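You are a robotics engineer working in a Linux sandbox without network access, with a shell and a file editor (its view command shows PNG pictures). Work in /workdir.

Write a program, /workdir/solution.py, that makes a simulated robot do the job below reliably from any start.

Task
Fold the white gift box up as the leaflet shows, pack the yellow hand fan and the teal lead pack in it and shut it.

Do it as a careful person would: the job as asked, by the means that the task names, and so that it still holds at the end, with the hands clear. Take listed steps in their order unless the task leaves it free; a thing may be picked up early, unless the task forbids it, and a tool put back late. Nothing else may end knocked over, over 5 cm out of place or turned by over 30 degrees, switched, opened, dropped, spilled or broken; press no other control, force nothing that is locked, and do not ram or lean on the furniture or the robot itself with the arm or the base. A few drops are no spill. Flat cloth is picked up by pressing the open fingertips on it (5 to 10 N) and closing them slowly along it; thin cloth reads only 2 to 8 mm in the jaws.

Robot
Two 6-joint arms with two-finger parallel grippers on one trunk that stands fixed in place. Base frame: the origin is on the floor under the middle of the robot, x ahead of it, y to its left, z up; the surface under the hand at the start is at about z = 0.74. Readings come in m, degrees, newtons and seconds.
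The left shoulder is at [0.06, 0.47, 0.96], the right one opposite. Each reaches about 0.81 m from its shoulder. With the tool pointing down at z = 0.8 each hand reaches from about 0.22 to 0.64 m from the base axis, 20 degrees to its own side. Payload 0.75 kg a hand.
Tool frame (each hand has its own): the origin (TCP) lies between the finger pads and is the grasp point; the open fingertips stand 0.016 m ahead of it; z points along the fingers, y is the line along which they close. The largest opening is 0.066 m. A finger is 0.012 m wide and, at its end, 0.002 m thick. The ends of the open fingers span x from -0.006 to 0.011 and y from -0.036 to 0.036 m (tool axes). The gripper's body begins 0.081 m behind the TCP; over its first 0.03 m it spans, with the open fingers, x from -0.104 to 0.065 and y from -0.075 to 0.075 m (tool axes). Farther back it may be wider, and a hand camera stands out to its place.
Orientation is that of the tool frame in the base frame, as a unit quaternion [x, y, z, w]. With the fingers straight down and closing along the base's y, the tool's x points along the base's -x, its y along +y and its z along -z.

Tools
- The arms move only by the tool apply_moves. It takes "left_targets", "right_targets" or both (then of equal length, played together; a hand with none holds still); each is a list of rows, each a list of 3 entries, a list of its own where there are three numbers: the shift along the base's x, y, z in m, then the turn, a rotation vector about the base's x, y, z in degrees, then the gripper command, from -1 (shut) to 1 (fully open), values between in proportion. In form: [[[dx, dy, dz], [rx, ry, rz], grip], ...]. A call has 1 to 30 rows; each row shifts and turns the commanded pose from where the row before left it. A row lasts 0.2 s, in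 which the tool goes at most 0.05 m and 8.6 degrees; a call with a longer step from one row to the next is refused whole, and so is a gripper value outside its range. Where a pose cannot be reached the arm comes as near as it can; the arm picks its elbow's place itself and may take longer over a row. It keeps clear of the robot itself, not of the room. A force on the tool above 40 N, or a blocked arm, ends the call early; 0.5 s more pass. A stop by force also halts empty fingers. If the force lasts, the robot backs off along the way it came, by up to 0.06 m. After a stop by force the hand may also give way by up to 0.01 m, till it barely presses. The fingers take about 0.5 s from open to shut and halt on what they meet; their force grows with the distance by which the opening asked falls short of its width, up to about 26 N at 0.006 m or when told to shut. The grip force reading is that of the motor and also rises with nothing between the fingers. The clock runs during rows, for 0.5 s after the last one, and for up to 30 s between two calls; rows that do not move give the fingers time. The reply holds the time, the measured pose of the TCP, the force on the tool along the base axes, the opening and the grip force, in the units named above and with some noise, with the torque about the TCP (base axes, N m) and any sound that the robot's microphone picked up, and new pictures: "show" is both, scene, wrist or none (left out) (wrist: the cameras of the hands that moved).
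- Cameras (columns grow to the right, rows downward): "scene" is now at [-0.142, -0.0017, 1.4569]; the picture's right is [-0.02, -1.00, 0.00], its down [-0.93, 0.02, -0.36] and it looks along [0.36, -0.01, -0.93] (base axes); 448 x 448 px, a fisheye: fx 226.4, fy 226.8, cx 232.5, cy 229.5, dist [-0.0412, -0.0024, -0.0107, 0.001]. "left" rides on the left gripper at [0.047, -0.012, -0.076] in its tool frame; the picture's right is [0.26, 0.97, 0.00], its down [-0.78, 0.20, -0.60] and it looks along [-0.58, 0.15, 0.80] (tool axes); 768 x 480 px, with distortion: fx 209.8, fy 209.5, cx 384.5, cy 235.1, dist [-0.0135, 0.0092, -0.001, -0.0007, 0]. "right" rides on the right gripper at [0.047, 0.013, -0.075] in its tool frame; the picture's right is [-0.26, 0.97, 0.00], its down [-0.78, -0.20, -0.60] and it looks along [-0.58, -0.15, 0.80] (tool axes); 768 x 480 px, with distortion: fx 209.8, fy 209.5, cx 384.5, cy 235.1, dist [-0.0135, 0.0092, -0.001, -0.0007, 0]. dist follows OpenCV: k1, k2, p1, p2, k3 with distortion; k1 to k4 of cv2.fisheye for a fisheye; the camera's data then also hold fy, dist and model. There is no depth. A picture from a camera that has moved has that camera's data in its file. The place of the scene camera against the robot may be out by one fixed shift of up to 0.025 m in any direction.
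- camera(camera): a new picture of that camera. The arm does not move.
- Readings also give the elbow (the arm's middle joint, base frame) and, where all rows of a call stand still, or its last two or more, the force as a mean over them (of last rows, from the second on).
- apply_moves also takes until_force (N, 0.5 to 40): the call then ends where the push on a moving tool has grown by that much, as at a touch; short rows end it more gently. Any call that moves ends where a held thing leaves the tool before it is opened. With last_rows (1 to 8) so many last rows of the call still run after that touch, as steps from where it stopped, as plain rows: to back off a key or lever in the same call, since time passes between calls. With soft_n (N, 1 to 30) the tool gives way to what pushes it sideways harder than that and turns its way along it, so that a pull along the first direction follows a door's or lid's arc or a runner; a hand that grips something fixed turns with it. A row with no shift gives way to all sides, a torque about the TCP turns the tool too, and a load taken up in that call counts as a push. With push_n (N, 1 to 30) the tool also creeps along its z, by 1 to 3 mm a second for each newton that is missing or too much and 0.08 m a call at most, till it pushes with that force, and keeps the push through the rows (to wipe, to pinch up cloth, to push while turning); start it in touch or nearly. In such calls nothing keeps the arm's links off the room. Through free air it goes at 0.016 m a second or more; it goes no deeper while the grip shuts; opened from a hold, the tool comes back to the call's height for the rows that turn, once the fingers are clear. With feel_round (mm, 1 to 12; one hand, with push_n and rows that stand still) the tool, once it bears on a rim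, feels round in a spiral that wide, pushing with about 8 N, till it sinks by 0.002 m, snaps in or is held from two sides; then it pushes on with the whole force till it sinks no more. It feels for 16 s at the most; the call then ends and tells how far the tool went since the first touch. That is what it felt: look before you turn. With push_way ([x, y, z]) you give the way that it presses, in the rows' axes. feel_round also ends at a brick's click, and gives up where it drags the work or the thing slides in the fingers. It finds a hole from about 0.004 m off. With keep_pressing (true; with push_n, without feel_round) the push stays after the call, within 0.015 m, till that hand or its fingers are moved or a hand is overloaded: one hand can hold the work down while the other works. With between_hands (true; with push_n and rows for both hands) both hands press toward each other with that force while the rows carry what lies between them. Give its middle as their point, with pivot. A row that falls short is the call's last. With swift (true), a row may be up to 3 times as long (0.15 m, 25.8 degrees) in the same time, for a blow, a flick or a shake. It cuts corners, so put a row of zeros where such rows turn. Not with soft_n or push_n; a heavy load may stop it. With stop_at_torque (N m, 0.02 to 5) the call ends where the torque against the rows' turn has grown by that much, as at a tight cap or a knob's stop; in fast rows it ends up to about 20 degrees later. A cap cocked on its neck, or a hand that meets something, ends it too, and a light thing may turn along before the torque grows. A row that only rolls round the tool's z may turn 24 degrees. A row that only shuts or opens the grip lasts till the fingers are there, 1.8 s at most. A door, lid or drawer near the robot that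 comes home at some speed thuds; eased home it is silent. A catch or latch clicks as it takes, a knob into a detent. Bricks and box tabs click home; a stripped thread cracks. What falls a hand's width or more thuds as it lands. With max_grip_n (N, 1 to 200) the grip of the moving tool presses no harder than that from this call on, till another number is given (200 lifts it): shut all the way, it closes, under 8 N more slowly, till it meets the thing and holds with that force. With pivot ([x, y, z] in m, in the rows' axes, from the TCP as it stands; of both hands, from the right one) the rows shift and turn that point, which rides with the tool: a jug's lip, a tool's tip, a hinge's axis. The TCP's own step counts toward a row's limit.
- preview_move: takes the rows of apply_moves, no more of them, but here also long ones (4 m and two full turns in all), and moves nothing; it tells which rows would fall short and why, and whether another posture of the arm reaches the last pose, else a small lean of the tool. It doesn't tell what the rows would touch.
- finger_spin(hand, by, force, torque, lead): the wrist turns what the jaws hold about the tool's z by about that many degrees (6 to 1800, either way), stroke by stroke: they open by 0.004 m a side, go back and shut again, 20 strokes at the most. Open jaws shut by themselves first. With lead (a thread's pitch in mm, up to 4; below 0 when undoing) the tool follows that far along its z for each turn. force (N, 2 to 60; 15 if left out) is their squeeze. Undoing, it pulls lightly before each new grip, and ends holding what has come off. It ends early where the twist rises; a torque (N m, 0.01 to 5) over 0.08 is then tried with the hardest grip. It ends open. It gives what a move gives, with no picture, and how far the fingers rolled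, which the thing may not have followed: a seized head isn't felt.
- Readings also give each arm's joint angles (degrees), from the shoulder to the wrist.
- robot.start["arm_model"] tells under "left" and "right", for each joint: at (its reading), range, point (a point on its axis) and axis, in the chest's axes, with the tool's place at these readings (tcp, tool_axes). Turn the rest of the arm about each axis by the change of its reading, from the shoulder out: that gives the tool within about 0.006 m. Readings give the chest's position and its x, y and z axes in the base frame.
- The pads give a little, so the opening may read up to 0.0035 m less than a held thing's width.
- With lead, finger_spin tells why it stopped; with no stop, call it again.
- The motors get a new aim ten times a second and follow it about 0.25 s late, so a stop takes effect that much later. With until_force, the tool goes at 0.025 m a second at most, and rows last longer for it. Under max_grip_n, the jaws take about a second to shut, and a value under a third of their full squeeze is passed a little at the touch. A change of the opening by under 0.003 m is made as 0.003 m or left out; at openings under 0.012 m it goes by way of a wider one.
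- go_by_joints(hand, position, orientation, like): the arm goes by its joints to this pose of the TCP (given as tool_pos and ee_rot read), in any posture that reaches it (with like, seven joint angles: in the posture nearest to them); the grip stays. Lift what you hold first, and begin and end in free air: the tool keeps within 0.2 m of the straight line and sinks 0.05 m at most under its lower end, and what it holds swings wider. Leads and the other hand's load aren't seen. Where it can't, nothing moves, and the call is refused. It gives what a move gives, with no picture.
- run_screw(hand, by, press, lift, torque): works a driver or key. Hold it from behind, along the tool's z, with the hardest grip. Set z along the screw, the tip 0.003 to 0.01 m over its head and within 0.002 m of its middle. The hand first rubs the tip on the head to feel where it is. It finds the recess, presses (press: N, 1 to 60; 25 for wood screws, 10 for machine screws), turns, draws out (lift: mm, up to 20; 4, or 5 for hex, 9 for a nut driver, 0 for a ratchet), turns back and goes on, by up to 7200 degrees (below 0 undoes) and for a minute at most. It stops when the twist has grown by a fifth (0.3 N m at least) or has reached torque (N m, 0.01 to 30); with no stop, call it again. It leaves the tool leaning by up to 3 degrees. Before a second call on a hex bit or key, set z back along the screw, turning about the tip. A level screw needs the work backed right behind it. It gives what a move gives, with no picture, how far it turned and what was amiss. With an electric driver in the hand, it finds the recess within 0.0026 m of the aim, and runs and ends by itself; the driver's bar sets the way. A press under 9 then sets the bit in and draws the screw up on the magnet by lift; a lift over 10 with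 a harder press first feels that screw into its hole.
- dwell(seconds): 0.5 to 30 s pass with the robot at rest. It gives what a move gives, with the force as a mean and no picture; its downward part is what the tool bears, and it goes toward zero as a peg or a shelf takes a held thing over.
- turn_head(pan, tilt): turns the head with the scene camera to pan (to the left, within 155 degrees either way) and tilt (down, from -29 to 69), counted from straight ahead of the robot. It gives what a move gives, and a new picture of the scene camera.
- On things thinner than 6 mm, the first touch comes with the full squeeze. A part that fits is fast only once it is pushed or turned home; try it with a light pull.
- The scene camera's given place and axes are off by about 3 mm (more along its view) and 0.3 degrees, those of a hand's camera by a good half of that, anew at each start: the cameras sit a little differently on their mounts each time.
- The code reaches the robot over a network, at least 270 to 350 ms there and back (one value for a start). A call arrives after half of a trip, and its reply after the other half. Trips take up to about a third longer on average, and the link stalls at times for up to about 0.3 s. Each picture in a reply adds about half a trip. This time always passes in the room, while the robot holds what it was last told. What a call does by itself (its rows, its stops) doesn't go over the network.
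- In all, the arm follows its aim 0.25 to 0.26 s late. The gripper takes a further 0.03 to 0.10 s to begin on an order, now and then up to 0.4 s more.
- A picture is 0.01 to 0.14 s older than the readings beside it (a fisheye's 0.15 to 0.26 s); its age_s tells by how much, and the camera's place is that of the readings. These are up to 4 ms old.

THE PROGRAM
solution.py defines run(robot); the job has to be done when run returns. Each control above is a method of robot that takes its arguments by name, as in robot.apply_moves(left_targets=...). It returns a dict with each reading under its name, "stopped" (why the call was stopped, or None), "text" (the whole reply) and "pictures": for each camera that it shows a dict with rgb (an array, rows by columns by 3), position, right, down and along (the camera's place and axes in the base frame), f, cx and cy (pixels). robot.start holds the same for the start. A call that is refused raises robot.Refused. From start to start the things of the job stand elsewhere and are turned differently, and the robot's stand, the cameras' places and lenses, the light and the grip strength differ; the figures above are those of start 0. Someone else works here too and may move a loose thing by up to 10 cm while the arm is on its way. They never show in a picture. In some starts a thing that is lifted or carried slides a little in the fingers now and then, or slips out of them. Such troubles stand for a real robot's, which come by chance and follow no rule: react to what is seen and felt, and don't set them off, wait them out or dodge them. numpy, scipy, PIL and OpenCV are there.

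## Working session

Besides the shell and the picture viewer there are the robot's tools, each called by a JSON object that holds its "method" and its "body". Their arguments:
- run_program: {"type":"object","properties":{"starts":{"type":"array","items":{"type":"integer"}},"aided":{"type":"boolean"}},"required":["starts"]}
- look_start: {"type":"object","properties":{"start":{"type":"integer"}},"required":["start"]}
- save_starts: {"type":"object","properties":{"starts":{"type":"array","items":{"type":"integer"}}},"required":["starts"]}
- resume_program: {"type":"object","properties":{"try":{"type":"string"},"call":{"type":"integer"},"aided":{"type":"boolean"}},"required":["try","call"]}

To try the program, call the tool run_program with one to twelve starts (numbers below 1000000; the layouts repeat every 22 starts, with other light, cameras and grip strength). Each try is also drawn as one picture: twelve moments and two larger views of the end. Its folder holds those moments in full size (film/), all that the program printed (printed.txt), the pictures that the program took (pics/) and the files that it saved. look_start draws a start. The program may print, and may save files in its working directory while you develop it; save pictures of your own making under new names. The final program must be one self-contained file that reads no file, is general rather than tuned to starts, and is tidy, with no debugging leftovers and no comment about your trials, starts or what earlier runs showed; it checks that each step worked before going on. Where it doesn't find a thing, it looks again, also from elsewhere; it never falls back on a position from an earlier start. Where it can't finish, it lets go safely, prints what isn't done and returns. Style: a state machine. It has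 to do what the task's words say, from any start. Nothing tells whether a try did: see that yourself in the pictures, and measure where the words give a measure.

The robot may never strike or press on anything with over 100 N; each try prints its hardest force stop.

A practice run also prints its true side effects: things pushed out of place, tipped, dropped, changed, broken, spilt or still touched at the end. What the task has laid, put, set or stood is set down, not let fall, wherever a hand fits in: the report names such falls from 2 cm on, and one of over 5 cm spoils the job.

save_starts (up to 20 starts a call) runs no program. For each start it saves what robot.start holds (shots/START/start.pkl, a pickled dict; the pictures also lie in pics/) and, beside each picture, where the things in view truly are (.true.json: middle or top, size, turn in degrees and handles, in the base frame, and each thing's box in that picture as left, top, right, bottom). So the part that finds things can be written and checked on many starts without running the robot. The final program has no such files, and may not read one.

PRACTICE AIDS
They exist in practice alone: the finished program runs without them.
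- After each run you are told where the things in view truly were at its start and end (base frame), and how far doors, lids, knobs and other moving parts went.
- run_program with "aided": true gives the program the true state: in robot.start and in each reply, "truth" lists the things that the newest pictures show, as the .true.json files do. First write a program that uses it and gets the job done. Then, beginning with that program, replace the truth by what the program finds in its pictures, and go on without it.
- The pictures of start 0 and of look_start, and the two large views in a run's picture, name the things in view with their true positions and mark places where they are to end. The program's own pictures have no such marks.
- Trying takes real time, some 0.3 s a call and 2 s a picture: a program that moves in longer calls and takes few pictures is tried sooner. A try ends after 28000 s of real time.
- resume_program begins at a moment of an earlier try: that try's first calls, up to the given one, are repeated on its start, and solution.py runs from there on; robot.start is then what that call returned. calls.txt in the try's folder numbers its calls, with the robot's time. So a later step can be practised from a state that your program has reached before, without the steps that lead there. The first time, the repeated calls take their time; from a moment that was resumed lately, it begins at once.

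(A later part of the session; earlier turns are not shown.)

{"method": "run_program", "body": {"starts": [212,218,220,222,223,224,225,226,227,228,229,230], "aided": true}}

```text
start 212: the program ran to its end; ended at 759 s after 343 calls; force stops 0; side effects: none; picture: runs/098_start212/film.png
truly, at the start (base frame, m): white gift box middle [0.254, 0.022, 0.741], turned -85.0 degrees; yellow hand fan middle [0.25, 0.371, 0.774], turned 147.0 degrees; white gift box inside top [0.258, 0.022, 0.742], turned -85.0 degrees; teal lead pack middle [0.374, -0.389, 0.751], turned -11.0 degrees; white gift box left back ear middle [0.331, 0.169, 0.741], turned to 0.0 degrees (shut 90.0, open 0.0); white gift box left lid wing middle [0.422, 0.175, 0.741], turned to 0.0 degrees (shut 90.0, open 0.0); white gift box right back ear middle [0.355, -0.11, 0.741], turned to 0.0 degrees (shut 90.0, open 0.0); white gift box right outer wall middle [0.268, -0.134, 0.741], turned to -0.0 degrees (shut 90.0, open 0.0); white gift box right wall top middle [0.271, -0.173, 0.741], turned to 0.0 degrees (shut 90.0, open 0.0); white gift box left outer wall middle [0.24, 0.177, 0.741], turned to -0.0 degrees (shut 90.0, open 0.0); white gift box right lid wing middle [0.446, -0.1, 0.741], turned to 0.0 degrees (shut 90.0, open 0.0); white gift box right inner wall middle [0.275, -0.213, 0.741], turned to 0.0 degrees (shut 90.0, open 0.0); white gift box left wall top middle [0.237, 0.217, 0.741], turned to 0.0 degrees (shut 90.0, open 0.0); white gift box left inner wall middle [0.233, 0.256, 0.741], turned to 0.0 degrees (shut 90.0, open 0.0); white gift box back wall middle [0.345, 0.03, 0.741], turned to -0.0 degrees (shut 90.0, open 0.0); white gift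 box lid middle [0.434, 0.037, 0.741], turned to -0.0 degrees (shut 90.0, open 0.0)
truly, at the end (base frame, m): white gift box middle [0.388, -0.001, 0.741], turned -95.0 degrees; white gift box right wall top middle [0.377, -0.117, 0.816], turned to 96.3 degrees (shut 90.0, open 0.0); white gift box left wall top middle [0.399, 0.115, 0.816], turned to 87.2 degrees (shut 90.0, open 0.0); white gift box right lid wing middle [0.379, -0.109, 0.786], turned to 93.4 degrees (shut 90.0, open 0.0); white gift box right outer wall middle [0.377, -0.119, 0.779], turned to 89.7 degrees (shut 90.0, open 0.0); white gift box left outer wall middle [0.399, 0.117, 0.779], turned to 89.7 degrees (shut 90.0, open 0.0); white gift box right inner wall middle [0.378, -0.114, 0.779], turned to 83.1 degrees (shut 90.0, open 0.0); white gift box left inner wall middle [0.399, 0.112, 0.779], turned to 92.3 degrees (shut 90.0, open 0.0); white gift box lid middle [0.388, -0.001, 0.814], turned to 91.3 degrees (shut 90.0, open 0.0); white gift box back wall middle [0.441, -0.006, 0.779], turned to 91.0 degrees (shut 90.0, open 0.0); white gift box front wall middle [0.335, 0.004, 0.778], turned to 89.3 degrees (shut 90.0, open 0.0); white gift box tuck flap middle [0.337, 0.004, 0.777], turned to 88.4 degrees (shut 90.0, open 0.0); gift box leaflet middle [0.712, -0.028, 0.873], turned -93.0 degrees
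truly, parts that move: white gift box left back ear turns from 90 (shut) to 0 (open) degrees: 0 at the start, -70.9 to 152.5 on the way, 89.5 at the end; white gift box left lid wing turns from 90 (shut) to 0 (open) degrees: 0 at the start, 0 to 172 on the way, 101.3 at the end; white gift box right back ear turns from 90 (shut) to 0 (open) degrees: 0 at the start, -70.9 to 152.9 on the way, 89.5 at the end; white gift box right outer wall turns from 90 (shut) to 0 (open) degrees: -0 at the start, -0.5 to 90.3 on the way, 89.7 at the end; white gift box right wall top turns from 90 (shut) to 0 (open) degrees: 0 at the start, -3.4 to 96.9 on the way, 96.3 at the end; white gift box left outer wall turns from 90 (shut) to 0 (open) degrees: -0 at the start, -0 to 90.3 on the way, 89.7 at the end; white gift box right lid wing turns from 90 (shut) to 0 (open) degrees: 0 at the start, 0 to 172 on the way, 93.4 at the end; white gift box right inner wall turns from 90 (shut) to 0 (open) degrees: 0 at the start, 0 to 101.6 on the way, 83.1 at the end
Done: the box is folded, packed and shut.
n343 real 1231 (388, -1, -5.0, 0) lid=91

start 218: the program ran to its end; ended at 830 s after 356 calls; force stops 0; side effects: none; picture: runs/098_start218/film.png
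truly, at the start (base frame, m): white gift box middle [0.282, -0.07, 0.741], turned -114.0 degrees; yellow hand fan middle [0.406, 0.406, 0.774], turned -71.0 degrees; white gift box inside top [0.285, -0.072, 0.742], turned -114.0 degrees; teal lead pack middle [0.278, -0.391, 0.751], turned -70.0 degrees; white gift box lid middle [0.447, -0.143, 0.741], turned to -0.0 degrees (shut 90.0, open 0.0); white gift box back wall middle [0.365, -0.107, 0.741], turned to -0.0 degrees (shut 90.0, open 0.0); white gift box right lid wing middle [0.391, -0.27, 0.741], turned to 0.0 degrees (shut 90.0, open 0.0); white gift box right back ear middle [0.307, -0.234, 0.741], turned to 0.0 degrees (shut 90.0, open 0.0); white gift box left outer wall middle [0.345, 0.073, 0.741], turned to -0.0 degrees (shut 90.0, open 0.0); white gift box left wall top middle [0.361, 0.109, 0.741], turned to 0.0 degrees (shut 90.0, open 0.0); white gift box left inner wall middle [0.377, 0.145, 0.741], turned to 0.0 degrees (shut 90.0, open 0.0); white gift box tuck flap middle [0.527, -0.179, 0.741], turned to -0.0 degrees (shut 90.0, open 0.0); white gift box left front ear middle [0.257, 0.094, 0.741], turned to -0.0 degrees (shut 90.0, open 0.0); white gift box left back ear middle [0.42, 0.022, 0.741], turned to 0.0 degrees (shut 90.0, open 0.0); white gift box right outer wall middle [0.219, -0.213, 0.741], turned to -0.0 degrees (shut 90.0, open 0.0); white gift box right wall top middle [0.202, -0.249, 0.741], turned to 0.0 degrees (shut 90.0, open 0.0)
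truly, at the end (base frame, m): white gift box right wall top middle [0.385, -0.112, 0.816], turned to 96.1 degrees (shut 90.0, open 0.0); white gift box left wall top middle [0.386, 0.12, 0.816], turned to 86.6 degrees (shut 90.0, open 0.0); white gift box right lid wing middle [0.386, -0.103, 0.786], turned to 96.3 degrees (shut 90.0, open 0.0); white gift box right outer wall middle [0.385, -0.115, 0.779], turned to 89.7 degrees (shut 90.0, open 0.0); white gift box left outer wall middle [0.386, 0.122, 0.779], turned to 89.7 degrees (shut 90.0, open 0.0); white gift box left lid wing middle [0.387, 0.109, 0.786], turned to 100.4 degrees (shut 90.0, open 0.0); white gift box right inner wall middle [0.385, -0.11, 0.779], turned to 84.1 degrees (shut 90.0, open 0.0); white gift box left inner wall middle [0.386, 0.117, 0.779], turned to 92.8 degrees (shut 90.0, open 0.0); white gift box lid middle [0.386, 0.004, 0.814], turned to 91.3 degrees (shut 90.0, open 0.0); white gift box back wall middle [0.438, 0.004, 0.779], turned to 90.9 degrees (shut 90.0, open 0.0); white gift box front wall middle [0.332, 0.004, 0.778], turned to 89.4 degrees (shut 90.0, open 0.0); white gift box tuck flap middle [0.334, 0.004, 0.777], turned to 88.3 degrees (shut 90.0, open 0.0); gift box leaflet middle [0.71, 0.029, 0.873], turned -92.0 degrees
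truly, parts that move: white gift box lid turns from 90 (shut) to 0 (open) degrees: -0 at the start, -140 to 91.3 on the way, 91.3 at the end; white gift box back wall turns from 90 (shut) to 0 (open) degrees: -0 at the start, -0 to 164.7 on the way, 90.9 at the end; white gift box right lid wing turns from 90 (shut) to 0 (open) degrees: 0 at the start, 0 to 172 on the way, 96.3 at the end; white gift box right back ear turns from 90 (shut) to 0 (open) degrees: 0 at the start, -72.1 to 156 on the way, 89.5 at the end; white gift box left outer wall turns from 90 (shut) to 0 (open) degrees: -0 at the start, -0.3 to 90.1 on the way, 89.7 at the end; white gift box left wall top turns from 90 (shut) to 0 (open) degrees: 0 at the start, -3.6 to 92.5 on the way, 86.6 at the end; white gift box left inner wall turns from 90 (shut) to 0 (open) degrees: 0 at the start, 0 to 104.8 on the way, 92.8 at the end; white gift box tuck flap turns from 90 (shut) to 0 (open) degrees: -0 at the start, -0 to 112.7 on the way, 88.3 at the end
Done: the box is folded, packed and shut.
n356 real 1269 (386, 4, 0.0, 0) lid=91

start 220: the program ran to its end; ended at 792 s after 349 calls; force stops 0; side effects: none; picture: runs/098_start220/film.png
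truly, at the start (base frame, m): white gift box middle [0.365, -0.142, 0.741], turned -119.0 degrees; yellow hand fan middle [0.522, 0.285, 0.774], turned -55.0 degrees; white gift box inside top [0.369, -0.144, 0.742], turned -119.0 degrees; teal lead pack middle [0.353, -0.448, 0.751], turned 29.0 degrees; white gift box right outer wall middle [0.289, -0.278, 0.741], turned to -0.0 degrees (shut 90.0, open 0.0); white gift box right back ear middle [0.374, -0.307, 0.741], turned to 0.0 degrees (shut 90.0, open 0.0); white gift box right wall top middle [0.269, -0.312, 0.741], turned to 0.0 degrees (shut 90.0, open 0.0); white gift box back wall middle [0.445, -0.187, 0.741], turned to -0.0 degrees (shut 90.0, open 0.0); white gift box right front ear middle [0.219, -0.22, 0.741], turned to -0.0 degrees (shut 90.0, open 0.0); white gift box left front ear middle [0.356, 0.024, 0.741], turned to -0.0 degrees (shut 90.0, open 0.0); white gift box right inner wall middle [0.25, -0.347, 0.741], turned to 0.0 degrees (shut 90.0, open 0.0); white gift box front wall middle [0.286, -0.097, 0.741], turned to -0.0 degrees (shut 90.0, open 0.0); white gift box right lid wing middle [0.455, -0.351, 0.741], turned to 0.0 degrees (shut 90.0, open 0.0); white gift box left wall top middle [0.462, 0.029, 0.741], turned to 0.0 degrees (shut 90.0, open 0.0); white gift box left outer wall middle [0.442, -0.006, 0.741], turned to -0.0 degrees (shut 90.0, open 0.0); white gift box left inner wall middle [0.481, 0.063, 0.741], turned to 0.0 degrees (shut 90.0, open 0.0)
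truly, at the end (base frame, m): white gift box right wall top middle [0.38, -0.119, 0.816], turned to 93.3 degrees (shut 90.0, open 0.0); white gift box left wall top middle [0.38, 0.114, 0.816], turned to 88.5 degrees (shut 90.0, open 0.0); white gift box right lid wing middle [0.381, -0.11, 0.786], turned to 96.0 degrees (shut 90.0, open 0.0); white gift box right outer wall middle [0.38, -0.121, 0.779], turned to 89.7 degrees (shut 90.0, open 0.0); white gift box left outer wall middle [0.38, 0.116, 0.779], turned to 89.7 degrees (shut 90.0, open 0.0); white gift box left lid wing middle [0.382, 0.102, 0.786], turned to 100.5 degrees (shut 90.0, open 0.0); white gift box right inner wall middle [0.38, -0.116, 0.779], turned to 86.7 degrees (shut 90.0, open 0.0); white gift box left inner wall middle [0.38, 0.111, 0.779], turned to 90.9 degrees (shut 90.0, open 0.0); white gift box lid middle [0.38, -0.002, 0.814], turned to 91.5 degrees (shut 90.0, open 0.0); white gift box back wall middle [0.433, -0.003, 0.779], turned to 90.8 degrees (shut 90.0, open 0.0); white gift box front wall middle [0.326, -0.002, 0.778], turned to 89.4 degrees (shut 90.0, open 0.0); white gift box tuck flap middle [0.328, -0.002, 0.777], turned to 88.2 degrees (shut 90.0, open 0.0)
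truly, parts that move: white gift box right outer wall turns from 90 (shut) to 0 (open) degrees: -0 at the start, -0 to 90.3 on the way, 89.7 at the end; white gift box right back ear turns from 90 (shut) to 0 (open) degrees: 0 at the start, -73.6 to 153.9 on the way, 89.5 at the end; white gift box right wall top turns from 90 (shut) to 0 (open) degrees: 0 at the start, -0.6 to 96.8 on the way, 93.3 at the end; white gift box back wall turns from 90 (shut) to 0 (open) degrees: -0 at the start, -0 to 165.1 on the way, 90.8 at the end; white gift box right front ear turns from 90 (shut) to 0 (open) degrees: -0 at the start, -74.4 to 167 on the way, 89.5 at the end; white gift box left front ear turns from 90 (shut) to 0 (open) degrees: -0 at the start, -74.4 to 163.5 on the way, 89.5 at the end; white gift box right inner wall turns from 90 (shut) to 0 (open) degrees: 0 at the start, 0 to 99.4 on the way, 86.7 at the end; white gift box front wall turns from 90 (shut) to 0 (open) degrees: -0 at the start, -0 to 163.4 on the way, 89.4 at the end
Done: the box is folded, packed and shut.
n349 real 1271 (380, -2, 0.0, 0) lid=92

start 222: the program ran to its end; ended at 822 s after 394 calls; force stops 0; side effects: none; picture: runs/098_start222/film.png
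truly, at the start (base frame, m): white gift box middle [0.312, 0.018, 0.741], turned -87.0 degrees; yellow hand fan middle [0.448, 0.446, 0.774], turned -15.0 degrees; white gift box inside top [0.316, 0.018, 0.742], turned -87.0 degrees; teal lead pack middle [0.44, -0.285, 0.751], turned -155.0 degrees; white gift box right outer wall middle [0.322, -0.138, 0.741], turned to -0.0 degrees (shut 90.0, open 0.0); white gift box right back ear middle [0.41, -0.116, 0.741], turned to 0.0 degrees (shut 90.0, open 0.0); white gift box right wall top middle [0.324, -0.177, 0.741], turned to 0.0 degrees (shut 90.0, open 0.0); white gift box left back ear middle [0.393, 0.163, 0.741], turned to 0.0 degrees (shut 90.0, open 0.0); white gift box left wall top middle [0.301, 0.214, 0.741], turned to 0.0 degrees (shut 90.0, open 0.0); white gift box left outer wall middle [0.303, 0.174, 0.741], turned to -0.0 degrees (shut 90.0, open 0.0); white gift box right front ear middle [0.232, -0.127, 0.741], turned to -0.0 degrees (shut 90.0, open 0.0); white gift box right inner wall middle [0.327, -0.217, 0.741], turned to 0.0 degrees (shut 90.0, open 0.0); white gift box left inner wall middle [0.298, 0.253, 0.741], turned to 0.0 degrees (shut 90.0, open 0.0); white gift box back wall middle [0.403, 0.024, 0.741], turned to -0.0 degrees (shut 90.0, open 0.0); white gift box left lid wing middle [0.485, 0.167, 0.741], turned to 0.0 degrees (shut 90.0, open 0.0); white gift box right lid wing middle [0.501, -0.109, 0.741], turned to 0.0 degrees (shut 90.0, open 0.0)
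truly, at the end (base frame, m): white gift box middle [0.396, 0.004, 0.741], turned -91.0 degrees; yellow hand fan middle [0.205, 0.037, 0.774], turned -119.0 degrees; white gift box inside top [0.4, 0.004, 0.742], turned -91.0 degrees; teal lead pack middle [0.405, 0.061, 0.753], turned 180.0 degrees; white gift box left wall top middle [0.399, 0.12, 0.816], turned to 85.9 degrees (shut 90.0, open 0.0); white gift box right wall top middle [0.394, -0.112, 0.816], turned to 87.5 degrees (shut 90.0, open 0.0); white gift box right lid wing middle [0.498, -0.112, 0.847], turned to 82.0 degrees (shut 90.0, open 0.0); white gift box left lid wing middle [0.503, 0.112, 0.847], turned to 88.8 degrees (shut 90.0, open 0.0); white gift box left outer wall middle [0.399, 0.122, 0.779], turned to 89.7 degrees (shut 90.0, open 0.0); white gift box left inner wall middle [0.399, 0.117, 0.779], turned to 93.5 degrees (shut 90.0, open 0.0); white gift box right outer wall middle [0.394, -0.115, 0.779], turned to 89.7 degrees (shut 90.0, open 0.0); white gift box left back ear middle [0.429, 0.119, 0.777], turned to 89.5 degrees (shut 90.0, open 0.0); white gift box lid middle [0.502, 0.001, 0.819], turned to -87.2 degrees (shut 90.0, open 0.0); white gift box back wall middle [0.45, 0.003, 0.779], turned to 90.3 degrees (shut 90.0, open 0.0); white gift box front wall middle [0.343, 0.005, 0.778], turned to 90.3 degrees (shut 90.0, open 0.0); white gift box tuck flap middle [0.589, -0.001, 0.824], turned to 0.1 degrees (shut 90.0, open 0.0)
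truly, parts that move: white gift box right outer wall turns from 90 (shut) to 0 (open) degrees: -0 at the start, -0.3 to 90.3 on the way, 89.7 at the end; white gift box right back ear turns from 90 (shut) to 0 (open) degrees: 0 at the start, -73.3 to 155.7 on the way, 89.5 at the end; white gift box right wall top turns from 90 (shut) to 0 (open) degrees: 0 at the start, -3.5 to 89.2 on the way, 87.5 at the end; white gift box left back ear turns from 90 (shut) to 0 (open) degrees: 0 at the start, -73.3 to 152.8 on the way, 89.5 at the end; white gift box left wall top turns from 90 (shut) to 0 (open) degrees: 0 at the start, -3.4 to 88.3 on the way, 85.9 at the end; white gift box left outer wall turns from 90 (shut) to 0 (open) degrees: -0 at the start, -0 to 89.9 on the way, 89.7 at the end; white gift box right front ear turns from 90 (shut) to 0 (open) degrees: -0 at the start, -75.5 to 164.3 on the way, 89.5 at the end; white gift box right inner wall turns from 90 (shut) to 0 (open) degrees: 0 at the start, -0.1 to 101.6 on the way, 91.9 at the end
Trouble in "pack the hand fan": the hand fan could not be picked up.
Trouble in "pack the hand fan": the hand fan has slipped out of the jaws.
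Trouble in "pack the hand fan": stopped in row 4 (left hand): the held thing left the tool; the commanded pose is now the measured one.
Trouble in "pack the hand fan": stopped in row 4 (left hand): the held thing left the tool; the commanded pose is now the measured one.
Not done: pack the hand fan, fold the wings in, swing the lid over, tuck the flap in, press the lid shut.
n394 real 1240 (396, 4, -1.0, 0) lid=-87

start 223: the program ran to its end; ended at 799 s after 366 calls; force stops 0; side effects: none; picture: runs/098_start223/film.png
truly, at the start (base frame, m): white gift box middle [0.331, 0.029, 0.741], turned -97.0 degrees; yellow hand fan middle [0.549, 0.343, 0.774], turned 13.0 degrees; white gift box inside top [0.335, 0.029, 0.742], turned -97.0 degrees; teal lead pack middle [0.421, -0.259, 0.751], turned 108.0 degrees; white gift box right outer wall middle [0.311, -0.126, 0.741], turned to -0.0 degrees (shut 90.0, open 0.0); white gift box right back ear middle [0.402, -0.121, 0.741], turned to 0.0 degrees (shut 90.0, open 0.0); white gift box right wall top middle [0.306, -0.165, 0.741], turned to 0.0 degrees (shut 90.0, open 0.0); white gift box right inner wall middle [0.301, -0.204, 0.741], turned to 0.0 degrees (shut 90.0, open 0.0); white gift box left inner wall middle [0.361, 0.262, 0.741], turned to 0.0 degrees (shut 90.0, open 0.0); white gift box left wall top middle [0.356, 0.223, 0.741], turned to 0.0 degrees (shut 90.0, open 0.0); white gift box right front ear middle [0.225, -0.098, 0.741], turned to -0.0 degrees (shut 90.0, open 0.0); white gift box left outer wall middle [0.351, 0.184, 0.741], turned to -0.0 degrees (shut 90.0, open 0.0); white gift box back wall middle [0.422, 0.017, 0.741], turned to -0.0 degrees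 (shut 90.0, open 0.0); white gift box right lid wing middle [0.493, -0.131, 0.741], turned to 0.0 degrees (shut 90.0, open 0.0); white gift box left back ear middle [0.438, 0.156, 0.741], turned to 0.0 degrees (shut 90.0, open 0.0); white gift box front wall middle [0.241, 0.041, 0.741], turned to -0.0 degrees (shut 90.0, open 0.0)
truly, at the end (base frame, m): white gift box middle [0.387, -0.005, 0.741], turned -95.0 degrees; white gift box right wall top middle [0.377, -0.121, 0.816], turned to 91.0 degrees (shut 90.0, open 0.0); white gift box left wall top middle [0.397, 0.111, 0.816], turned to 86.9 degrees (shut 90.0, open 0.0); white gift box right lid wing middle [0.379, -0.112, 0.786], turned to 95.8 degrees (shut 90.0, open 0.0); white gift box right outer wall middle [0.377, -0.123, 0.779], turned to 89.7 degrees (shut 90.0, open 0.0); white gift box right inner wall middle [0.377, -0.118, 0.779], turned to 89.1 degrees (shut 90.0, open 0.0); white gift box left outer wall middle [0.397, 0.113, 0.779], turned to 89.7 degrees (shut 90.0, open 0.0); white gift box left lid wing middle [0.397, 0.099, 0.786], turned to 100.6 degrees (shut 90.0, open 0.0); white gift box left inner wall middle [0.397, 0.108, 0.779], turned to 92.6 degrees (shut 90.0, open 0.0); white gift box lid middle [0.387, -0.005, 0.814], turned to 91.5 degrees (shut 90.0, open 0.0); white gift box back wall middle [0.44, -0.009, 0.779], turned to 90.8 degrees (shut 90.0, open 0.0); white gift box front wall middle [0.333, 0.0, 0.778], turned to 89.4 degrees (shut 90.0, open 0.0); white gift box tuck flap middle [0.335, 0.0, 0.777], turned to 88.2 degrees (shut 90.0, open 0.0); gift box leaflet middle [0.761, 0.097, 0.873], turned -90.0 degrees; manual carton middle [0.75, -0.4, 0.795],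 turned -88.0 degrees
truly, parts that move: white gift box right outer wall turns from 90 (shut) to 0 (open) degrees: -0 at the start, -0.1 to 90.3 on the way, 89.7 at the end; white gift box right back ear turns from 90 (shut) to 0 (open) degrees: 0 at the start, -55.3 to 154.7 on the way, 89.5 at the end; white gift box right wall top turns from 90 (shut) to 0 (open) degrees: 0 at the start, -0.1 to 96 on the way, 91 at the end; white gift box right inner wall turns from 90 (shut) to 0 (open) degrees: 0 at the start, 0 to 105.2 on the way, 89.1 at the end; white gift box left inner wall turns from 90 (shut) to 0 (open) degrees: 0 at the start, -0.1 to 105.9 on the way, 92.6 at the end; white gift box left wall top turns from 90 (shut) to 0 (open) degrees: 0 at the start, -0.2 to 90.2 on the way, 86.9 at the end; white gift box right front ear turns from 90 (shut) to 0 (open) degrees: -0 at the start, -75 to 167.1 on the way, 89.5 at the end; white gift box left outer wall turns from 90 (shut) to 0 (open) degrees: -0 at the start, -0.4 to 90.3 on the way, 89.7 at the end
Done: the box is folded, packed and shut.
n366 real 1273 (387, -5, -5.0, 0) lid=92

start 224: the program ran to its end; ended at 791 s after 349 calls; force stops 0; side effects: none; picture: runs/098_start224/film.png
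truly, at the start (base frame, m): white gift box middle [0.338, -0.105, 0.741], turned -60.0 degrees; yellow hand fan middle [0.51, 0.328, 0.774], turned 47.0 degrees; white gift box inside top [0.342, -0.103, 0.742], turned -60.0 degrees; teal lead pack middle [0.312, -0.442, 0.751], turned -11.0 degrees; white gift box right inner wall middle [0.457, -0.308, 0.741], turned to 0.0 degrees (shut 90.0, open 0.0); white gift box right wall top middle [0.437, -0.274, 0.741], turned to 0.0 degrees (shut 90.0, open 0.0); white gift box right outer wall middle [0.417, -0.24, 0.741], turned to -0.0 degrees (shut 90.0, open 0.0); white gift box right front ear middle [0.332, -0.271, 0.741], turned to -0.0 degrees (shut 90.0, open 0.0); white gift box right back ear middle [0.486, -0.181, 0.741], turned to 0.0 degrees (shut 90.0, open 0.0); white gift box left outer wall middle [0.26, 0.029, 0.741], turned to -0.0 degrees (shut 90.0, open 0.0); white gift box left wall top middle [0.24, 0.064, 0.741], turned to 0.0 degrees (shut 90.0, open 0.0); white gift box left back ear middle [0.345, 0.06, 0.741], turned to 0.0 degrees (shut 90.0, open 0.0); white gift box left inner wall middle [0.22, 0.098, 0.741], turned to 0.0 degrees (shut 90.0, open 0.0); white gift box left front ear middle [0.191, -0.03, 0.741], turned to -0.0 degrees (shut 90.0, open 0.0); white gift box right lid wing middle [0.564, -0.133, 0.741], turned to 0.0 degrees (shut 90.0, open 0.0); white gift box left lid wing middle [0.425, 0.105, 0.741], turned to 0.0 degrees (shut 90.0, open 0.0)
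truly, at the end (base frame, m): white gift box middle [0.388, -0.01, 0.741], turned -93.0 degrees; white gift box right wall top middle [0.382, -0.126, 0.816], turned to 96.3 degrees (shut 90.0, open 0.0); white gift box left wall top middle [0.394, 0.106, 0.816], turned to 86.9 degrees (shut 90.0, open 0.0); white gift box right lid wing middle [0.384, -0.117, 0.786], turned to 95.2 degrees (shut 90.0, open 0.0); white gift box right outer wall middle [0.382, -0.128, 0.779], turned to 89.7 degrees (shut 90.0, open 0.0); white gift box right inner wall middle [0.382, -0.123, 0.779], turned to 83.1 degrees (shut 90.0, open 0.0); white gift box left outer wall middle [0.394, 0.108, 0.779], turned to 89.7 degrees (shut 90.0, open 0.0); white gift box left lid wing middle [0.395, 0.094, 0.786], turned to 101.6 degrees (shut 90.0, open 0.0); white gift box left inner wall middle [0.394, 0.103, 0.779], turned to 92.5 degrees (shut 90.0, open 0.0); white gift box lid middle [0.388, -0.01, 0.814], turned to 91.5 degrees (shut 90.0, open 0.0); white gift box back wall middle [0.441, -0.013, 0.779], turned to 90.8 degrees (shut 90.0, open 0.0); white gift box front wall middle [0.334, -0.007, 0.778], turned to 89.4 degrees (shut 90.0, open 0.0); white gift box tuck flap middle [0.336, -0.007, 0.777], turned to 88.2 degrees (shut 90.0, open 0.0); gift box leaflet middle [0.767, -0.099, 0.873], turned -91.0 degrees
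truly, parts that move: white gift box right inner wall turns from 90 (shut) to 0 (open) degrees: 0 at the start, 0 to 106.6 on the way, 83.1 at the end; white gift box right wall top turns from 90 (shut) to 0 (open) degrees: 0 at the start, -0.8 to 98.3 on the way, 96.3 at the end; white gift box right outer wall turns from 90 (shut) to 0 (open) degrees: -0 at the start, -0.1 to 90.3 on the way, 89.7 at the end; white gift box right front ear turns from 90 (shut) to 0 (open) degrees: -0 at the start, -76.3 to 166.6 on the way, 89.5 at the end; white gift box right back ear turns from 90 (shut) to 0 (open) degrees: 0 at the start, -74.6 to 152.7 on the way, 89.5 at the end; white gift box left outer wall turns from 90 (shut) to 0 (open) degrees: -0 at the start, -0 to 90.3 on the way, 89.7 at the end; white gift box left wall top turns from 90 (shut) to 0 (open) degrees: 0 at the start, 0 to 93.2 on the way, 86.9 at the end; white gift box left back ear turns from 90 (shut) to 0 (open) degrees: 0 at the start, -74.6 to 152.3 on the way, 89.5 at the end
Done: the box is folded, packed and shut.
n349 real 1289 (388, -10, -3.0, 0) lid=92

start 225: the program ran to its end; ended at 801 s after 368 calls; force stops 0; side effects: none; picture: runs/098_start225/film.png
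truly, at the start (base frame, m): white gift box middle [0.341, 0.078, 0.741], turned -114.0 degrees; yellow hand fan middle [0.553, 0.484, 0.774], turned 107.0 degrees; white gift box inside top [0.344, 0.076, 0.742], turned -114.0 degrees; teal lead pack middle [0.51, -0.275, 0.751], turned -106.0 degrees; white gift box right outer wall middle [0.278, -0.065, 0.741], turned to -0.0 degrees (shut 90.0, open 0.0); white gift box right wall top middle [0.262, -0.101, 0.741], turned to 0.0 degrees (shut 90.0, open 0.0); white gift box left front ear middle [0.315, 0.242, 0.741], turned to -0.0 degrees (shut 90.0, open 0.0); white gift box left outer wall middle [0.404, 0.221, 0.741], turned to -0.0 degrees (shut 90.0, open 0.0); white gift box right front ear middle [0.203, -0.014, 0.741], turned to -0.0 degrees (shut 90.0, open 0.0); white gift box right inner wall middle [0.246, -0.137, 0.741], turned to 0.0 degrees (shut 90.0, open 0.0); white gift box right back ear middle [0.366, -0.086, 0.741], turned to 0.0 degrees (shut 90.0, open 0.0); white gift box left wall top middle [0.42, 0.257, 0.741], turned to 0.0 degrees (shut 90.0, open 0.0); white gift box left inner wall middle [0.436, 0.293, 0.741], turned to 0.0 degrees (shut 90.0, open 0.0); white gift box left back ear middle [0.479, 0.17, 0.741], turned to 0.0 degrees (shut 90.0, open 0.0); white gift box front wall middle [0.258, 0.114, 0.741], turned to -0.0 degrees (shut 90.0, open 0.0); white gift box back wall middle [0.424, 0.041, 0.741], turned to -0.0 degrees (shut 90.0, open 0.0)
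truly, at the end (base frame, m): white gift box middle [0.379, -0.011, 0.741], turned -92.0 degrees; white gift box right wall top middle [0.375, -0.128, 0.816], turned to 96.3 degrees (shut 90.0, open 0.0); white gift box left wall top middle [0.382, 0.105, 0.816], turned to 88.1 degrees (shut 90.0, open 0.0); white gift box right lid wing middle [0.376, -0.117, 0.786], turned to 99.4 degrees (shut 90.0, open 0.0); white gift box right outer wall middle [0.375, -0.13, 0.779], turned to 89.7 degrees (shut 90.0, open 0.0); white gift box right inner wall middle [0.375, -0.125, 0.779], turned to 83.1 degrees (shut 90.0, open 0.0); white gift box left outer wall middle [0.382, 0.107, 0.779], turned to 89.7 degrees (shut 90.0, open 0.0); white gift box left lid wing middle [0.383, 0.093, 0.786], turned to 100.4 degrees (shut 90.0, open 0.0); white gift box left inner wall middle [0.382, 0.102, 0.779], turned to 91.4 degrees (shut 90.0, open 0.0); white gift box lid middle [0.378, -0.011, 0.814], turned to 91.3 degrees (shut 90.0, open 0.0); white gift box back wall middle [0.431, -0.013, 0.779], turned to 91.0 degrees (shut 90.0, open 0.0); white gift box front wall middle [0.325, -0.01, 0.778], turned to 89.3 degrees (shut 90.0, open 0.0); white gift box tuck flap middle [0.327, -0.01, 0.777], turned to 88.4 degrees (shut 90.0, open 0.0); gift box leaflet middle [0.758, 0.031, 0.873], turned -93.0 degrees
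truly, parts that move: white gift box right outer wall turns from 90 (shut) to 0 (open) degrees: -0 at the start, -0.1 to 90.3 on the way, 89.7 at the end; white gift box right wall top turns from 90 (shut) to 0 (open) degrees: 0 at the start, -3.7 to 97.2 on the way, 96.3 at the end; white gift box left front ear turns from 90 (shut) to 0 (open) degrees: -0 at the start, -76.4 to 164.3 on the way, 89.5 at the end; white gift box left outer wall turns from 90 (shut) to 0 (open) degrees: -0 at the start, -0.1 to 90.3 on the way, 89.7 at the end; white gift box right front ear turns from 90 (shut) to 0 (open) degrees: -0 at the start, -76.4 to 166.8 on the way, 89.5 at the end; white gift box right inner wall turns from 90 (shut) to 0 (open) degrees: 0 at the start, 0 to 107.7 on the way, 83.1 at the end; white gift box right back ear turns from 90 (shut) to 0 (open) degrees: 0 at the start, -72.7 to 153.6 on the way, 89.5 at the end; white gift box left wall top turns from 90 (shut) to 0 (open) degrees: 0 at the start, -3.4 to 95 on the way, 88.1 at the end
Done: the box is folded, packed and shut.
n368 real 1238 (379, -11, -2.0, 0) lid=91

start 226: the program ran to its end; ended at 834 s after 365 calls; force stops 0; side effects: none; picture: runs/098_start226/film.png
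truly, at the start (base frame, m): white gift box middle [0.259, 0.034, 0.741], turned -104.0 degrees; yellow hand fan middle [0.428, 0.422, 0.774], turned 74.0 degrees; white gift box inside top [0.263, 0.033, 0.742], turned -104.0 degrees; teal lead pack middle [0.42, -0.283, 0.751], turned 80.0 degrees; white gift box right back ear middle [0.313, -0.123, 0.741], turned to 0.0 degrees (shut 90.0, open 0.0); white gift box right lid wing middle [0.402, -0.143, 0.741], turned to 0.0 degrees (shut 90.0, open 0.0); white gift box right outer wall middle [0.222, -0.118, 0.741], turned to -0.0 degrees (shut 90.0, open 0.0); white gift box back wall middle [0.348, 0.012, 0.741], turned to -0.0 degrees (shut 90.0, open 0.0); white gift box right wall top middle [0.213, -0.156, 0.741], turned to 0.0 degrees (shut 90.0, open 0.0); white gift box lid middle [0.435, -0.009, 0.741], turned to -0.0 degrees (shut 90.0, open 0.0); white gift box left back ear middle [0.379, 0.149, 0.741], turned to 0.0 degrees (shut 90.0, open 0.0); white gift box left inner wall middle [0.315, 0.262, 0.741], turned to 0.0 degrees (shut 90.0, open 0.0); white gift box left wall top middle [0.305, 0.224, 0.741], turned to 0.0 degrees (shut 90.0, open 0.0); white gift box right inner wall middle [0.204, -0.194, 0.741], turned to 0.0 degrees (shut 90.0, open 0.0); white gift box left outer wall middle [0.296, 0.186, 0.741], turned to -0.0 degrees (shut 90.0, open 0.0); white gift box left lid wing middle [0.468, 0.126, 0.741], turned to 0.0 degrees (shut 90.0, open 0.0)
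truly, at the end (base frame, m): white gift box middle [0.383, -0.003, 0.741], turned -95.0 degrees; white gift box right wall top middle [0.373, -0.119, 0.816], turned to 96.4 degrees (shut 90.0, open 0.0); white gift box left wall top middle [0.393, 0.113, 0.816], turned to 87.8 degrees (shut 90.0, open 0.0); white gift box right lid wing middle [0.375, -0.109, 0.786], turned to 98.0 degrees (shut 90.0, open 0.0); white gift box right outer wall middle [0.372, -0.121, 0.779], turned to 89.7 degrees (shut 90.0, open 0.0); white gift box right inner wall middle [0.373, -0.116, 0.779], turned to 83.0 degrees (shut 90.0, open 0.0); white gift box left outer wall middle [0.393, 0.115, 0.779], turned to 89.7 degrees (shut 90.0, open 0.0); white gift box left lid wing middle [0.393, 0.102, 0.786], turned to 100.1 degrees (shut 90.0, open 0.0); white gift box left inner wall middle [0.392, 0.11, 0.779], turned to 91.6 degrees (shut 90.0, open 0.0); white gift box left back ear middle [0.422, 0.11, 0.776], turned to 89.5 degrees (shut 90.0, open 0.0); white gift box lid middle [0.383, -0.003, 0.814], turned to 91.3 degrees (shut 90.0, open 0.0); white gift box back wall middle [0.435, -0.007, 0.779], turned to 90.9 degrees (shut 90.0, open 0.0); white gift box front wall middle [0.329, 0.002, 0.778], turned to 89.4 degrees (shut 90.0, open 0.0); white gift box tuck flap middle [0.331, 0.002, 0.777], turned to 88.3 degrees (shut 90.0, open 0.0); gift box leaflet middle [0.714, 0.03, 0.873], turned -88.0 degrees; manual carton middle [0.7, -0.45, 0.795], turned -88.0 degrees
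truly, parts that move: white gift box right back ear turns from 90 (shut) to 0 (open) degrees: 0 at the start, -72.5 to 155.3 on the way, 89.5 at the end; white gift box right lid wing turns from 90 (shut) to 0 (open) degrees: 0 at the start, 0 to 172 on the way, 98 at the end; white gift box right outer wall turns from 90 (shut) to 0 (open) degrees: -0 at the start, -0 to 90.3 on the way, 89.7 at the end; white gift box back wall turns from 90 (shut) to 0 (open) degrees: -0 at the start, -0 to 165 on the way, 90.9 at the end; white gift box right wall top turns from 90 (shut) to 0 (open) degrees: 0 at the start, 0 to 97.1 on the way, 96.4 at the end; white gift box lid turns from 90 (shut) to 0 (open) degrees: -0 at the start, -140 to 91.4 on the way, 91.3 at the end; white gift box left back ear turns from 90 (shut) to 0 (open) degrees: 0 at the start, -72.5 to 151.6 on the way, 89.5 at the end; white gift box left inner wall turns from 90 (shut) to 0 (open) degrees: 0 at the start, 0 to 107.4 on the way, 91.6 at the end
Done: the box is folded, packed and shut.
n365 real 1282 (383, -3, -5.0, 0) lid=91

start 227: the program ran to its end; ended at 827 s after 393 calls; force stops 1, the hardest at 40 N; side effects: none; picture: runs/098_start227/film.png
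truly, at the start (base frame, m): white gift box middle [0.337, 0.009, 0.741], turned -99.0 degrees; yellow hand fan middle [0.54, 0.305, 0.774], turned -92.0 degrees; white gift box inside top [0.341, 0.009, 0.742], turned -99.0 degrees; teal lead pack middle [0.391, -0.346, 0.751], turned -88.0 degrees; white gift box left outer wall middle [0.361, 0.164, 0.741], turned to -0.0 degrees (shut 90.0, open 0.0); white gift box left front ear middle [0.27, 0.161, 0.741], turned to -0.0 degrees (shut 90.0, open 0.0); white gift box left wall top middle [0.367, 0.203, 0.741], turned to 0.0 degrees (shut 90.0, open 0.0); white gift box left back ear middle [0.446, 0.134, 0.741], turned to 0.0 degrees (shut 90.0, open 0.0); white gift box left inner wall middle [0.373, 0.242, 0.741], turned to 0.0 degrees (shut 90.0, open 0.0); white gift box right outer wall middle [0.313, -0.145, 0.741], turned to -0.0 degrees (shut 90.0, open 0.0); white gift box front wall middle [0.247, 0.023, 0.741], turned to -0.0 degrees (shut 90.0, open 0.0); white gift box right wall top middle [0.307, -0.184, 0.741], turned to 0.0 degrees (shut 90.0, open 0.0); white gift box right back ear middle [0.404, -0.142, 0.741], turned to 0.0 degrees (shut 90.0, open 0.0); white gift box back wall middle [0.427, -0.005, 0.741], turned to -0.0 degrees (shut 90.0, open 0.0); white gift box right inner wall middle [0.301, -0.223, 0.741], turned to 0.0 degrees (shut 90.0, open 0.0); white gift box right front ear middle [0.227, -0.115, 0.741], turned to -0.0 degrees (shut 90.0, open 0.0)
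truly, at the end (base frame, m): white gift box middle [0.39, -0.012, 0.741], turned -94.0 degrees; white gift box right wall top middle [0.383, -0.128, 0.816], turned to 96.3 degrees (shut 90.0, open 0.0); white gift box left wall top middle [0.397, 0.104, 0.816], turned to 88.6 degrees (shut 90.0, open 0.0); white gift box right lid wing middle [0.384, -0.118, 0.786], turned to 97.5 degrees (shut 90.0, open 0.0); white gift box right outer wall middle [0.382, -0.13, 0.779], turned to 89.7 degrees (shut 90.0, open 0.0); white gift box right inner wall middle [0.383, -0.125, 0.779], turned to 83.1 degrees (shut 90.0, open 0.0); white gift box left outer wall middle [0.398, 0.106, 0.779], turned to 89.7 degrees (shut 90.0, open 0.0); white gift box left lid wing middle [0.398, 0.094, 0.786], turned to 98.9 degrees (shut 90.0, open 0.0); white gift box left inner wall middle [0.397, 0.101, 0.779], turned to 90.9 degrees (shut 90.0, open 0.0); white gift box lid middle [0.39, -0.012, 0.814], turned to 91.4 degrees (shut 90.0, open 0.0); white gift box back wall middle [0.443, -0.015, 0.779], turned to 90.8 degrees (shut 90.0, open 0.0); white gift box front wall middle [0.336, -0.008, 0.778], turned to 89.4 degrees (shut 90.0, open 0.0); white gift box tuck flap middle [0.338, -0.008, 0.777], turned to 88.2 degrees (shut 90.0, open 0.0); gift box leaflet middle [0.76, -0.001, 0.873], turned -86.0 degrees
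truly, parts that move: white gift box left outer wall turns from 90 (shut) to 0 (open) degrees: -0 at the start, -0.1 to 90.3 on the way, 89.7 at the end; white gift box left front ear turns from 90 (shut) to 0 (open) degrees: -0 at the start, -74.7 to 164.1 on the way, 89.5 at the end; white gift box left wall top turns from 90 (shut) to 0 (open) degrees: 0 at the start, -1.8 to 91 on the way, 88.6 at the end; white gift box left back ear turns from 90 (shut) to 0 (open) degrees: 0 at the start, -75.5 to 155.2 on the way, 89.5 at the end; white gift box left inner wall turns from 90 (shut) to 0 (open) degrees: 0 at the start, -0.3 to 108.5 on the way, 90.9 at the end; white gift box right outer wall turns from 90 (shut) to 0 (open) degrees: -0 at the start, -0 to 90.3 on the way, 89.7 at the end; white gift box front wall turns from 90 (shut) to 0 (open) degrees: -0 at the start, -0 to 163.5 on the way, 89.4 at the end; white gift box right wall top turns from 90 (shut) to 0 (open) degrees: 0 at the start, -2.4 to 97 on the way, 96.3 at the end
Done: the box is folded, packed and shut.
n393 real 1346 (390, -12, -4.0, 0) lid=91

start 228: the program ran to its end; ended at 850 s after 384 calls; force stops 0; side effects: none; picture: runs/098_start228/film.png
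truly, at the start (base frame, m): white gift box middle [0.296, -0.035, 0.741], turned -106.0 degrees; yellow hand fan middle [0.388, 0.401, 0.774], turned 90.0 degrees; white gift box inside top [0.3, -0.036, 0.742], turned -106.0 degrees; teal lead pack middle [0.542, -0.295, 0.751], turned -152.0 degrees; white gift box right back ear middle [0.343, -0.194, 0.741], turned to 0.0 degrees (shut 90.0, open 0.0); white gift box right outer wall middle [0.253, -0.185, 0.741], turned to -0.0 degrees (shut 90.0, open 0.0); white gift box right wall top middle [0.242, -0.223, 0.741], turned to 0.0 degrees (shut 90.0, open 0.0); white gift box left front ear middle [0.249, 0.124, 0.741], turned to -0.0 degrees (shut 90.0, open 0.0); white gift box right inner wall middle [0.231, -0.261, 0.741], turned to 0.0 degrees (shut 90.0, open 0.0); white gift box left outer wall middle [0.34, 0.115, 0.741], turned to -0.0 degrees (shut 90.0, open 0.0); white gift box right lid wing middle [0.432, -0.218, 0.741], turned to 0.0 degrees (shut 90.0, open 0.0); white gift box left wall top middle [0.351, 0.153, 0.741], turned to 0.0 degrees (shut 90.0, open 0.0); white gift box back wall middle [0.384, -0.06, 0.741], turned to -0.0 degrees (shut 90.0, open 0.0); white gift box right front ear middle [0.172, -0.145, 0.741], turned to -0.0 degrees (shut 90.0, open 0.0); white gift box left inner wall middle [0.362, 0.191, 0.741], turned to 0.0 degrees (shut 90.0, open 0.0); white gift box front wall middle [0.209, -0.01, 0.741], turned to -0.0 degrees (shut 90.0, open 0.0)
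truly, at the end (base frame, m): white gift box middle [0.388, -0.014, 0.741], turned -94.0 degrees; white gift box right wall top middle [0.38, -0.13, 0.816], turned to 96.8 degrees (shut 90.0, open 0.0); white gift box left wall top middle [0.396, 0.102, 0.816], turned to 87.1 degrees (shut 90.0, open 0.0); white gift box right lid wing middle [0.382, -0.12, 0.786], turned to 97.1 degrees (shut 90.0, open 0.0); white gift box right outer wall middle [0.38, -0.132, 0.779], turned to 89.7 degrees (shut 90.0, open 0.0); white gift box right inner wall middle [0.38, -0.127, 0.779], turned to 82.6 degrees (shut 90.0, open 0.0); white gift box left outer wall middle [0.396, 0.105, 0.779], turned to 89.7 degrees (shut 90.0, open 0.0); white gift box left lid wing middle [0.397, 0.09, 0.786], turned to 102.1 degrees (shut 90.0, open 0.0); white gift box left inner wall middle [0.396, 0.099, 0.779], turned to 92.3 degrees (shut 90.0, open 0.0); white gift box left back ear middle [0.425, 0.1, 0.776], turned to 89.5 degrees (shut 90.0, open 0.0); white gift box lid middle [0.388, -0.014, 0.814], turned to 91.5 degrees (shut 90.0, open 0.0); white gift box back wall middle [0.441, -0.017, 0.779], turned to 90.8 degrees (shut 90.0, open 0.0); white gift box front wall middle [0.334, -0.01, 0.778], turned to 89.3 degrees (shut 90.0, open 0.0); white gift box tuck flap middle [0.336, -0.01, 0.777], turned to 88.2 degrees (shut 90.0, open 0.0); gift box leaflet middle [0.757, 0.025, 0.873], turned -91.0 degrees
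truly, parts that move: white gift box right back ear turns from 90 (shut) to 0 (open) degrees: 0 at the start, -75 to 153.6 on the way, 89.5 at the end; white gift box right outer wall turns from 90 (shut) to 0 (open) degrees: -0 at the start, -0 to 90.3 on the way, 89.7 at the end; white gift box right wall top turns from 90 (shut) to 0 (open) degrees: 0 at the start, 0 to 102.3 on the way, 96.8 at the end; white gift box left front ear turns from 90 (shut) to 0 (open) degrees: -0 at the start, -75.1 to 162.9 on the way, 89.5 at the end; white gift box right inner wall turns from 90 (shut) to 0 (open) degrees: 0 at the start, 0 to 106.4 on the way, 82.6 at the end; white gift box left outer wall turns from 90 (shut) to 0 (open) degrees: -0 at the start, -0.2 to 90.3 on the way, 89.7 at the end; white gift box right lid wing turns from 90 (shut) to 0 (open) degrees: 0 at the start, 0 to 172 on the way, 97.1 at the end; white gift box left wall top turns from 90 (shut) to 0 (open) degrees: 0 at the start, -1.7 to 90.9 on the way, 87.1 at the end
Done: the box is folded, packed and shut.
n384 real 1307 (388, -14, -4.0, 0) lid=92

start 229: the program ran to its end; ended at 816 s after 355 calls; force stops 1, the hardest at 40 N; side effects: none; picture: runs/098_start229/film.png
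truly, at the start (base frame, m): white gift box middle [0.299, -0.058, 0.741], turned -105.0 degrees; yellow hand fan middle [0.451, 0.248, 0.774], turned -67.0 degrees; white gift box inside top [0.303, -0.059, 0.742], turned -105.0 degrees; teal lead pack middle [0.295, -0.485, 0.751], turned -116.0 degrees; white gift box right lid wing middle [0.439, -0.237, 0.741], turned to 0.0 degrees (shut 90.0, open 0.0); white gift box right back ear middle [0.35, -0.216, 0.741], turned to 0.0 degrees (shut 90.0, open 0.0); white gift box right wall top middle [0.25, -0.247, 0.741], turned to 0.0 degrees (shut 90.0, open 0.0); white gift box right outer wall middle [0.26, -0.209, 0.741], turned to -0.0 degrees (shut 90.0, open 0.0); white gift box right inner wall middle [0.24, -0.285, 0.741], turned to 0.0 degrees (shut 90.0, open 0.0); white gift box lid middle [0.474, -0.104, 0.741], turned to -0.0 degrees (shut 90.0, open 0.0); white gift box back wall middle [0.388, -0.081, 0.741], turned to -0.0 degrees (shut 90.0, open 0.0); white gift box left front ear middle [0.249, 0.1, 0.741], turned to -0.0 degrees (shut 90.0, open 0.0); white gift box left outer wall middle [0.339, 0.093, 0.741], turned to -0.0 degrees (shut 90.0, open 0.0); white gift box left wall top middle [0.349, 0.132, 0.741], turned to 0.0 degrees (shut 90.0, open 0.0); white gift box tuck flap middle [0.558, -0.126, 0.741], turned to -0.0 degrees (shut 90.0, open 0.0); white gift box front wall middle [0.212, -0.035, 0.741], turned to -0.0 degrees (shut 90.0, open 0.0)
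truly, at the end (base frame, m): white gift box middle [0.386, -0.011, 0.741], turned -93.0 degrees; white gift box right wall top middle [0.379, -0.127, 0.816], turned to 96.8 degrees (shut 90.0, open 0.0); white gift box left wall top middle [0.393, 0.105, 0.816], turned to 87.8 degrees (shut 90.0, open 0.0); white gift box right lid wing middle [0.38, -0.116, 0.786], turned to 99.3 degrees (shut 90.0, open 0.0); white gift box right outer wall middle [0.379, -0.129, 0.779], turned to 89.7 degrees (shut 90.0, open 0.0); white gift box right inner wall middle [0.379, -0.124, 0.779], turned to 82.7 degrees (shut 90.0, open 0.0); white gift box left outer wall middle [0.393, 0.108, 0.779], turned to 89.7 degrees (shut 90.0, open 0.0); white gift box left lid wing middle [0.393, 0.094, 0.786], turned to 100.3 degrees (shut 90.0, open 0.0); white gift box left inner wall middle [0.393, 0.102, 0.779], turned to 91.6 degrees (shut 90.0, open 0.0); white gift box lid middle [0.386, -0.011, 0.814], turned to 91.3 degrees (shut 90.0, open 0.0); white gift box back wall middle [0.439, -0.014, 0.779], turned to 91.0 degrees (shut 90.0, open 0.0); white gift box front wall middle [0.332, -0.007, 0.778], turned to 89.3 degrees (shut 90.0, open 0.0); white gift box tuck flap middle [0.334, -0.008, 0.777], turned to 88.4 degrees (shut 90.0, open 0.0); gift box leaflet middle [0.717, -0.17, 0.873], turned -90.0 degrees
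truly, parts that move: white gift box right lid wing turns from 90 (shut) to 0 (open) degrees: 0 at the start, 0 to 172 on the way, 99.3 at the end; white gift box right back ear turns from 90 (shut) to 0 (open) degrees: 0 at the start, -76.8 to 153.7 on the way, 89.5 at the end; white gift box right wall top turns from 90 (shut) to 0 (open) degrees: 0 at the start, -3.5 to 96.9 on the way, 96.8 at the end; white gift box right outer wall turns from 90 (shut) to 0 (open) degrees: -0 at the start, -0.1 to 90.3 on the way, 89.7 at the end; white gift box right inner wall turns from 90 (shut) to 0 (open) degrees: 0 at the start, -0.1 to 106.8 on the way, 82.7 at the end; white gift box lid turns from 90 (shut) to 0 (open) degrees: -0 at the start, -140 to 91.3 on the way, 91.3 at the end; white gift box back wall turns from 90 (shut) to 0 (open) degrees: -0 at the start, -0 to 165.9 on the way, 91 at the end; white gift box left front ear turns from 90 (shut) to 0 (open) degrees: -0 at the start, -73.7 to 165.6 on the way, 89.5 at the end
Done: the box is folded, packed and shut.
n355 real 1252 (386, -11, -3.0, 0) lid=91

start 230: the program ran to its end; ended at 848 s after 381 calls; force stops 0; side effects: none; picture: runs/098_start230/film.png
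truly, at the start (base frame, m): white gift box middle [0.323, 0.002, 0.741], turned -120.0 degrees; yellow hand fan middle [0.338, 0.397, 0.774], turned 154.0 degrees; white gift box inside top [0.327, 0.0, 0.742], turned -120.0 degrees; teal lead pack middle [0.364, -0.353, 0.751], turned -33.0 degrees; white gift box right lid wing middle [0.409, -0.209, 0.741], turned to 0.0 degrees (shut 90.0, open 0.0); white gift box right back ear middle [0.329, -0.163, 0.741], turned to 0.0 degrees (shut 90.0, open 0.0); white gift box left outer wall middle [0.402, 0.137, 0.741], turned to -0.0 degrees (shut 90.0, open 0.0); white gift box left wall top middle [0.422, 0.171, 0.741], turned to 0.0 degrees (shut 90.0, open 0.0); white gift box left inner wall middle [0.442, 0.205, 0.741], turned to 0.0 degrees (shut 90.0, open 0.0); white gift box left front ear middle [0.317, 0.168, 0.741], turned to -0.0 degrees (shut 90.0, open 0.0); white gift box lid middle [0.479, -0.089, 0.741], turned to -0.0 degrees (shut 90.0, open 0.0); white gift box back wall middle [0.402, -0.044, 0.741], turned to -0.0 degrees (shut 90.0, open 0.0); white gift box left back ear middle [0.471, 0.078, 0.741], turned to 0.0 degrees (shut 90.0, open 0.0); white gift box right outer wall middle [0.244, -0.132, 0.741], turned to -0.0 degrees (shut 90.0, open 0.0); white gift box right wall top middle [0.224, -0.167, 0.741], turned to 0.0 degrees (shut 90.0, open 0.0); white gift box tuck flap middle [0.554, -0.133, 0.741], turned to -0.0 degrees (shut 90.0, open 0.0)
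truly, at the end (base frame, m): white gift box middle [0.382, -0.003, 0.741], turned -91.0 degrees; white gift box right wall top middle [0.38, -0.119, 0.816], turned to 96.7 degrees (shut 90.0, open 0.0); white gift box left wall top middle [0.384, 0.113, 0.816], turned to 88.2 degrees (shut 90.0, open 0.0); white gift box right lid wing middle [0.381, -0.11, 0.786], turned to 97.3 degrees (shut 90.0, open 0.0); white gift box right outer wall middle [0.38, -0.122, 0.779], turned to 89.7 degrees (shut 90.0, open 0.0); white gift box left outer wall middle [0.384, 0.115, 0.779], turned to 89.7 degrees (shut 90.0, open 0.0); white gift box left lid wing middle [0.385, 0.101, 0.786], turned to 100.8 degrees (shut 90.0, open 0.0); white gift box left inner wall middle [0.384, 0.11, 0.779], turned to 91.3 degrees (shut 90.0, open 0.0); white gift box right inner wall middle [0.38, -0.117, 0.779], turned to 82.9 degrees (shut 90.0, open 0.0); white gift box lid middle [0.382, -0.003, 0.814], turned to 91.5 degrees (shut 90.0, open 0.0); white gift box back wall middle [0.435, -0.004, 0.779], turned to 90.8 degrees (shut 90.0, open 0.0); white gift box front wall middle [0.328, -0.002, 0.778], turned to 89.3 degrees (shut 90.0, open 0.0); white gift box tuck flap middle [0.33, -0.002, 0.777], turned to 88.2 degrees (shut 90.0, open 0.0); gift box leaflet middle [0.765, 0.024, 0.873], turned -90.0 degrees
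truly, parts that move: white gift box right lid wing turns from 90 (shut) to 0 (open) degrees: 0 at the start, 0 to 172 on the way, 97.3 at the end; white gift box right back ear turns from 90 (shut) to 0 (open) degrees: 0 at the start, -73.3 to 153.3 on the way, 89.5 at the end; white gift box left outer wall turns from 90 (shut) to 0 (open) degrees: -0 at the start, -0.5 to 90.3 on the way, 89.7 at the end; white gift box left wall top turns from 90 (shut) to 0 (open) degrees: 0 at the start, -1.7 to 97.2 on the way, 88.2 at the end; white gift box left inner wall turns from 90 (shut) to 0 (open) degrees: 0 at the start, 0 to 107.1 on the way, 91.3 at the end; white gift box left front ear turns from 90 (shut) to 0 (open) degrees: -0 at the start, -75.3 to 160.9 on the way, 89.5 at the end; white gift box lid turns from 90 (shut) to 0 (open) degrees: -0 at the start, -140 to 91.5 on the way, 91.5 at the end; white gift box back wall turns from 90 (shut) to 0 (open) degrees: -0 at the start, -0 to 165 on the way, 90.8 at the end
Done: the box is folded, packed and shut.
n381 real 1342 (382, -3, -1.0, 0) lid=92
```

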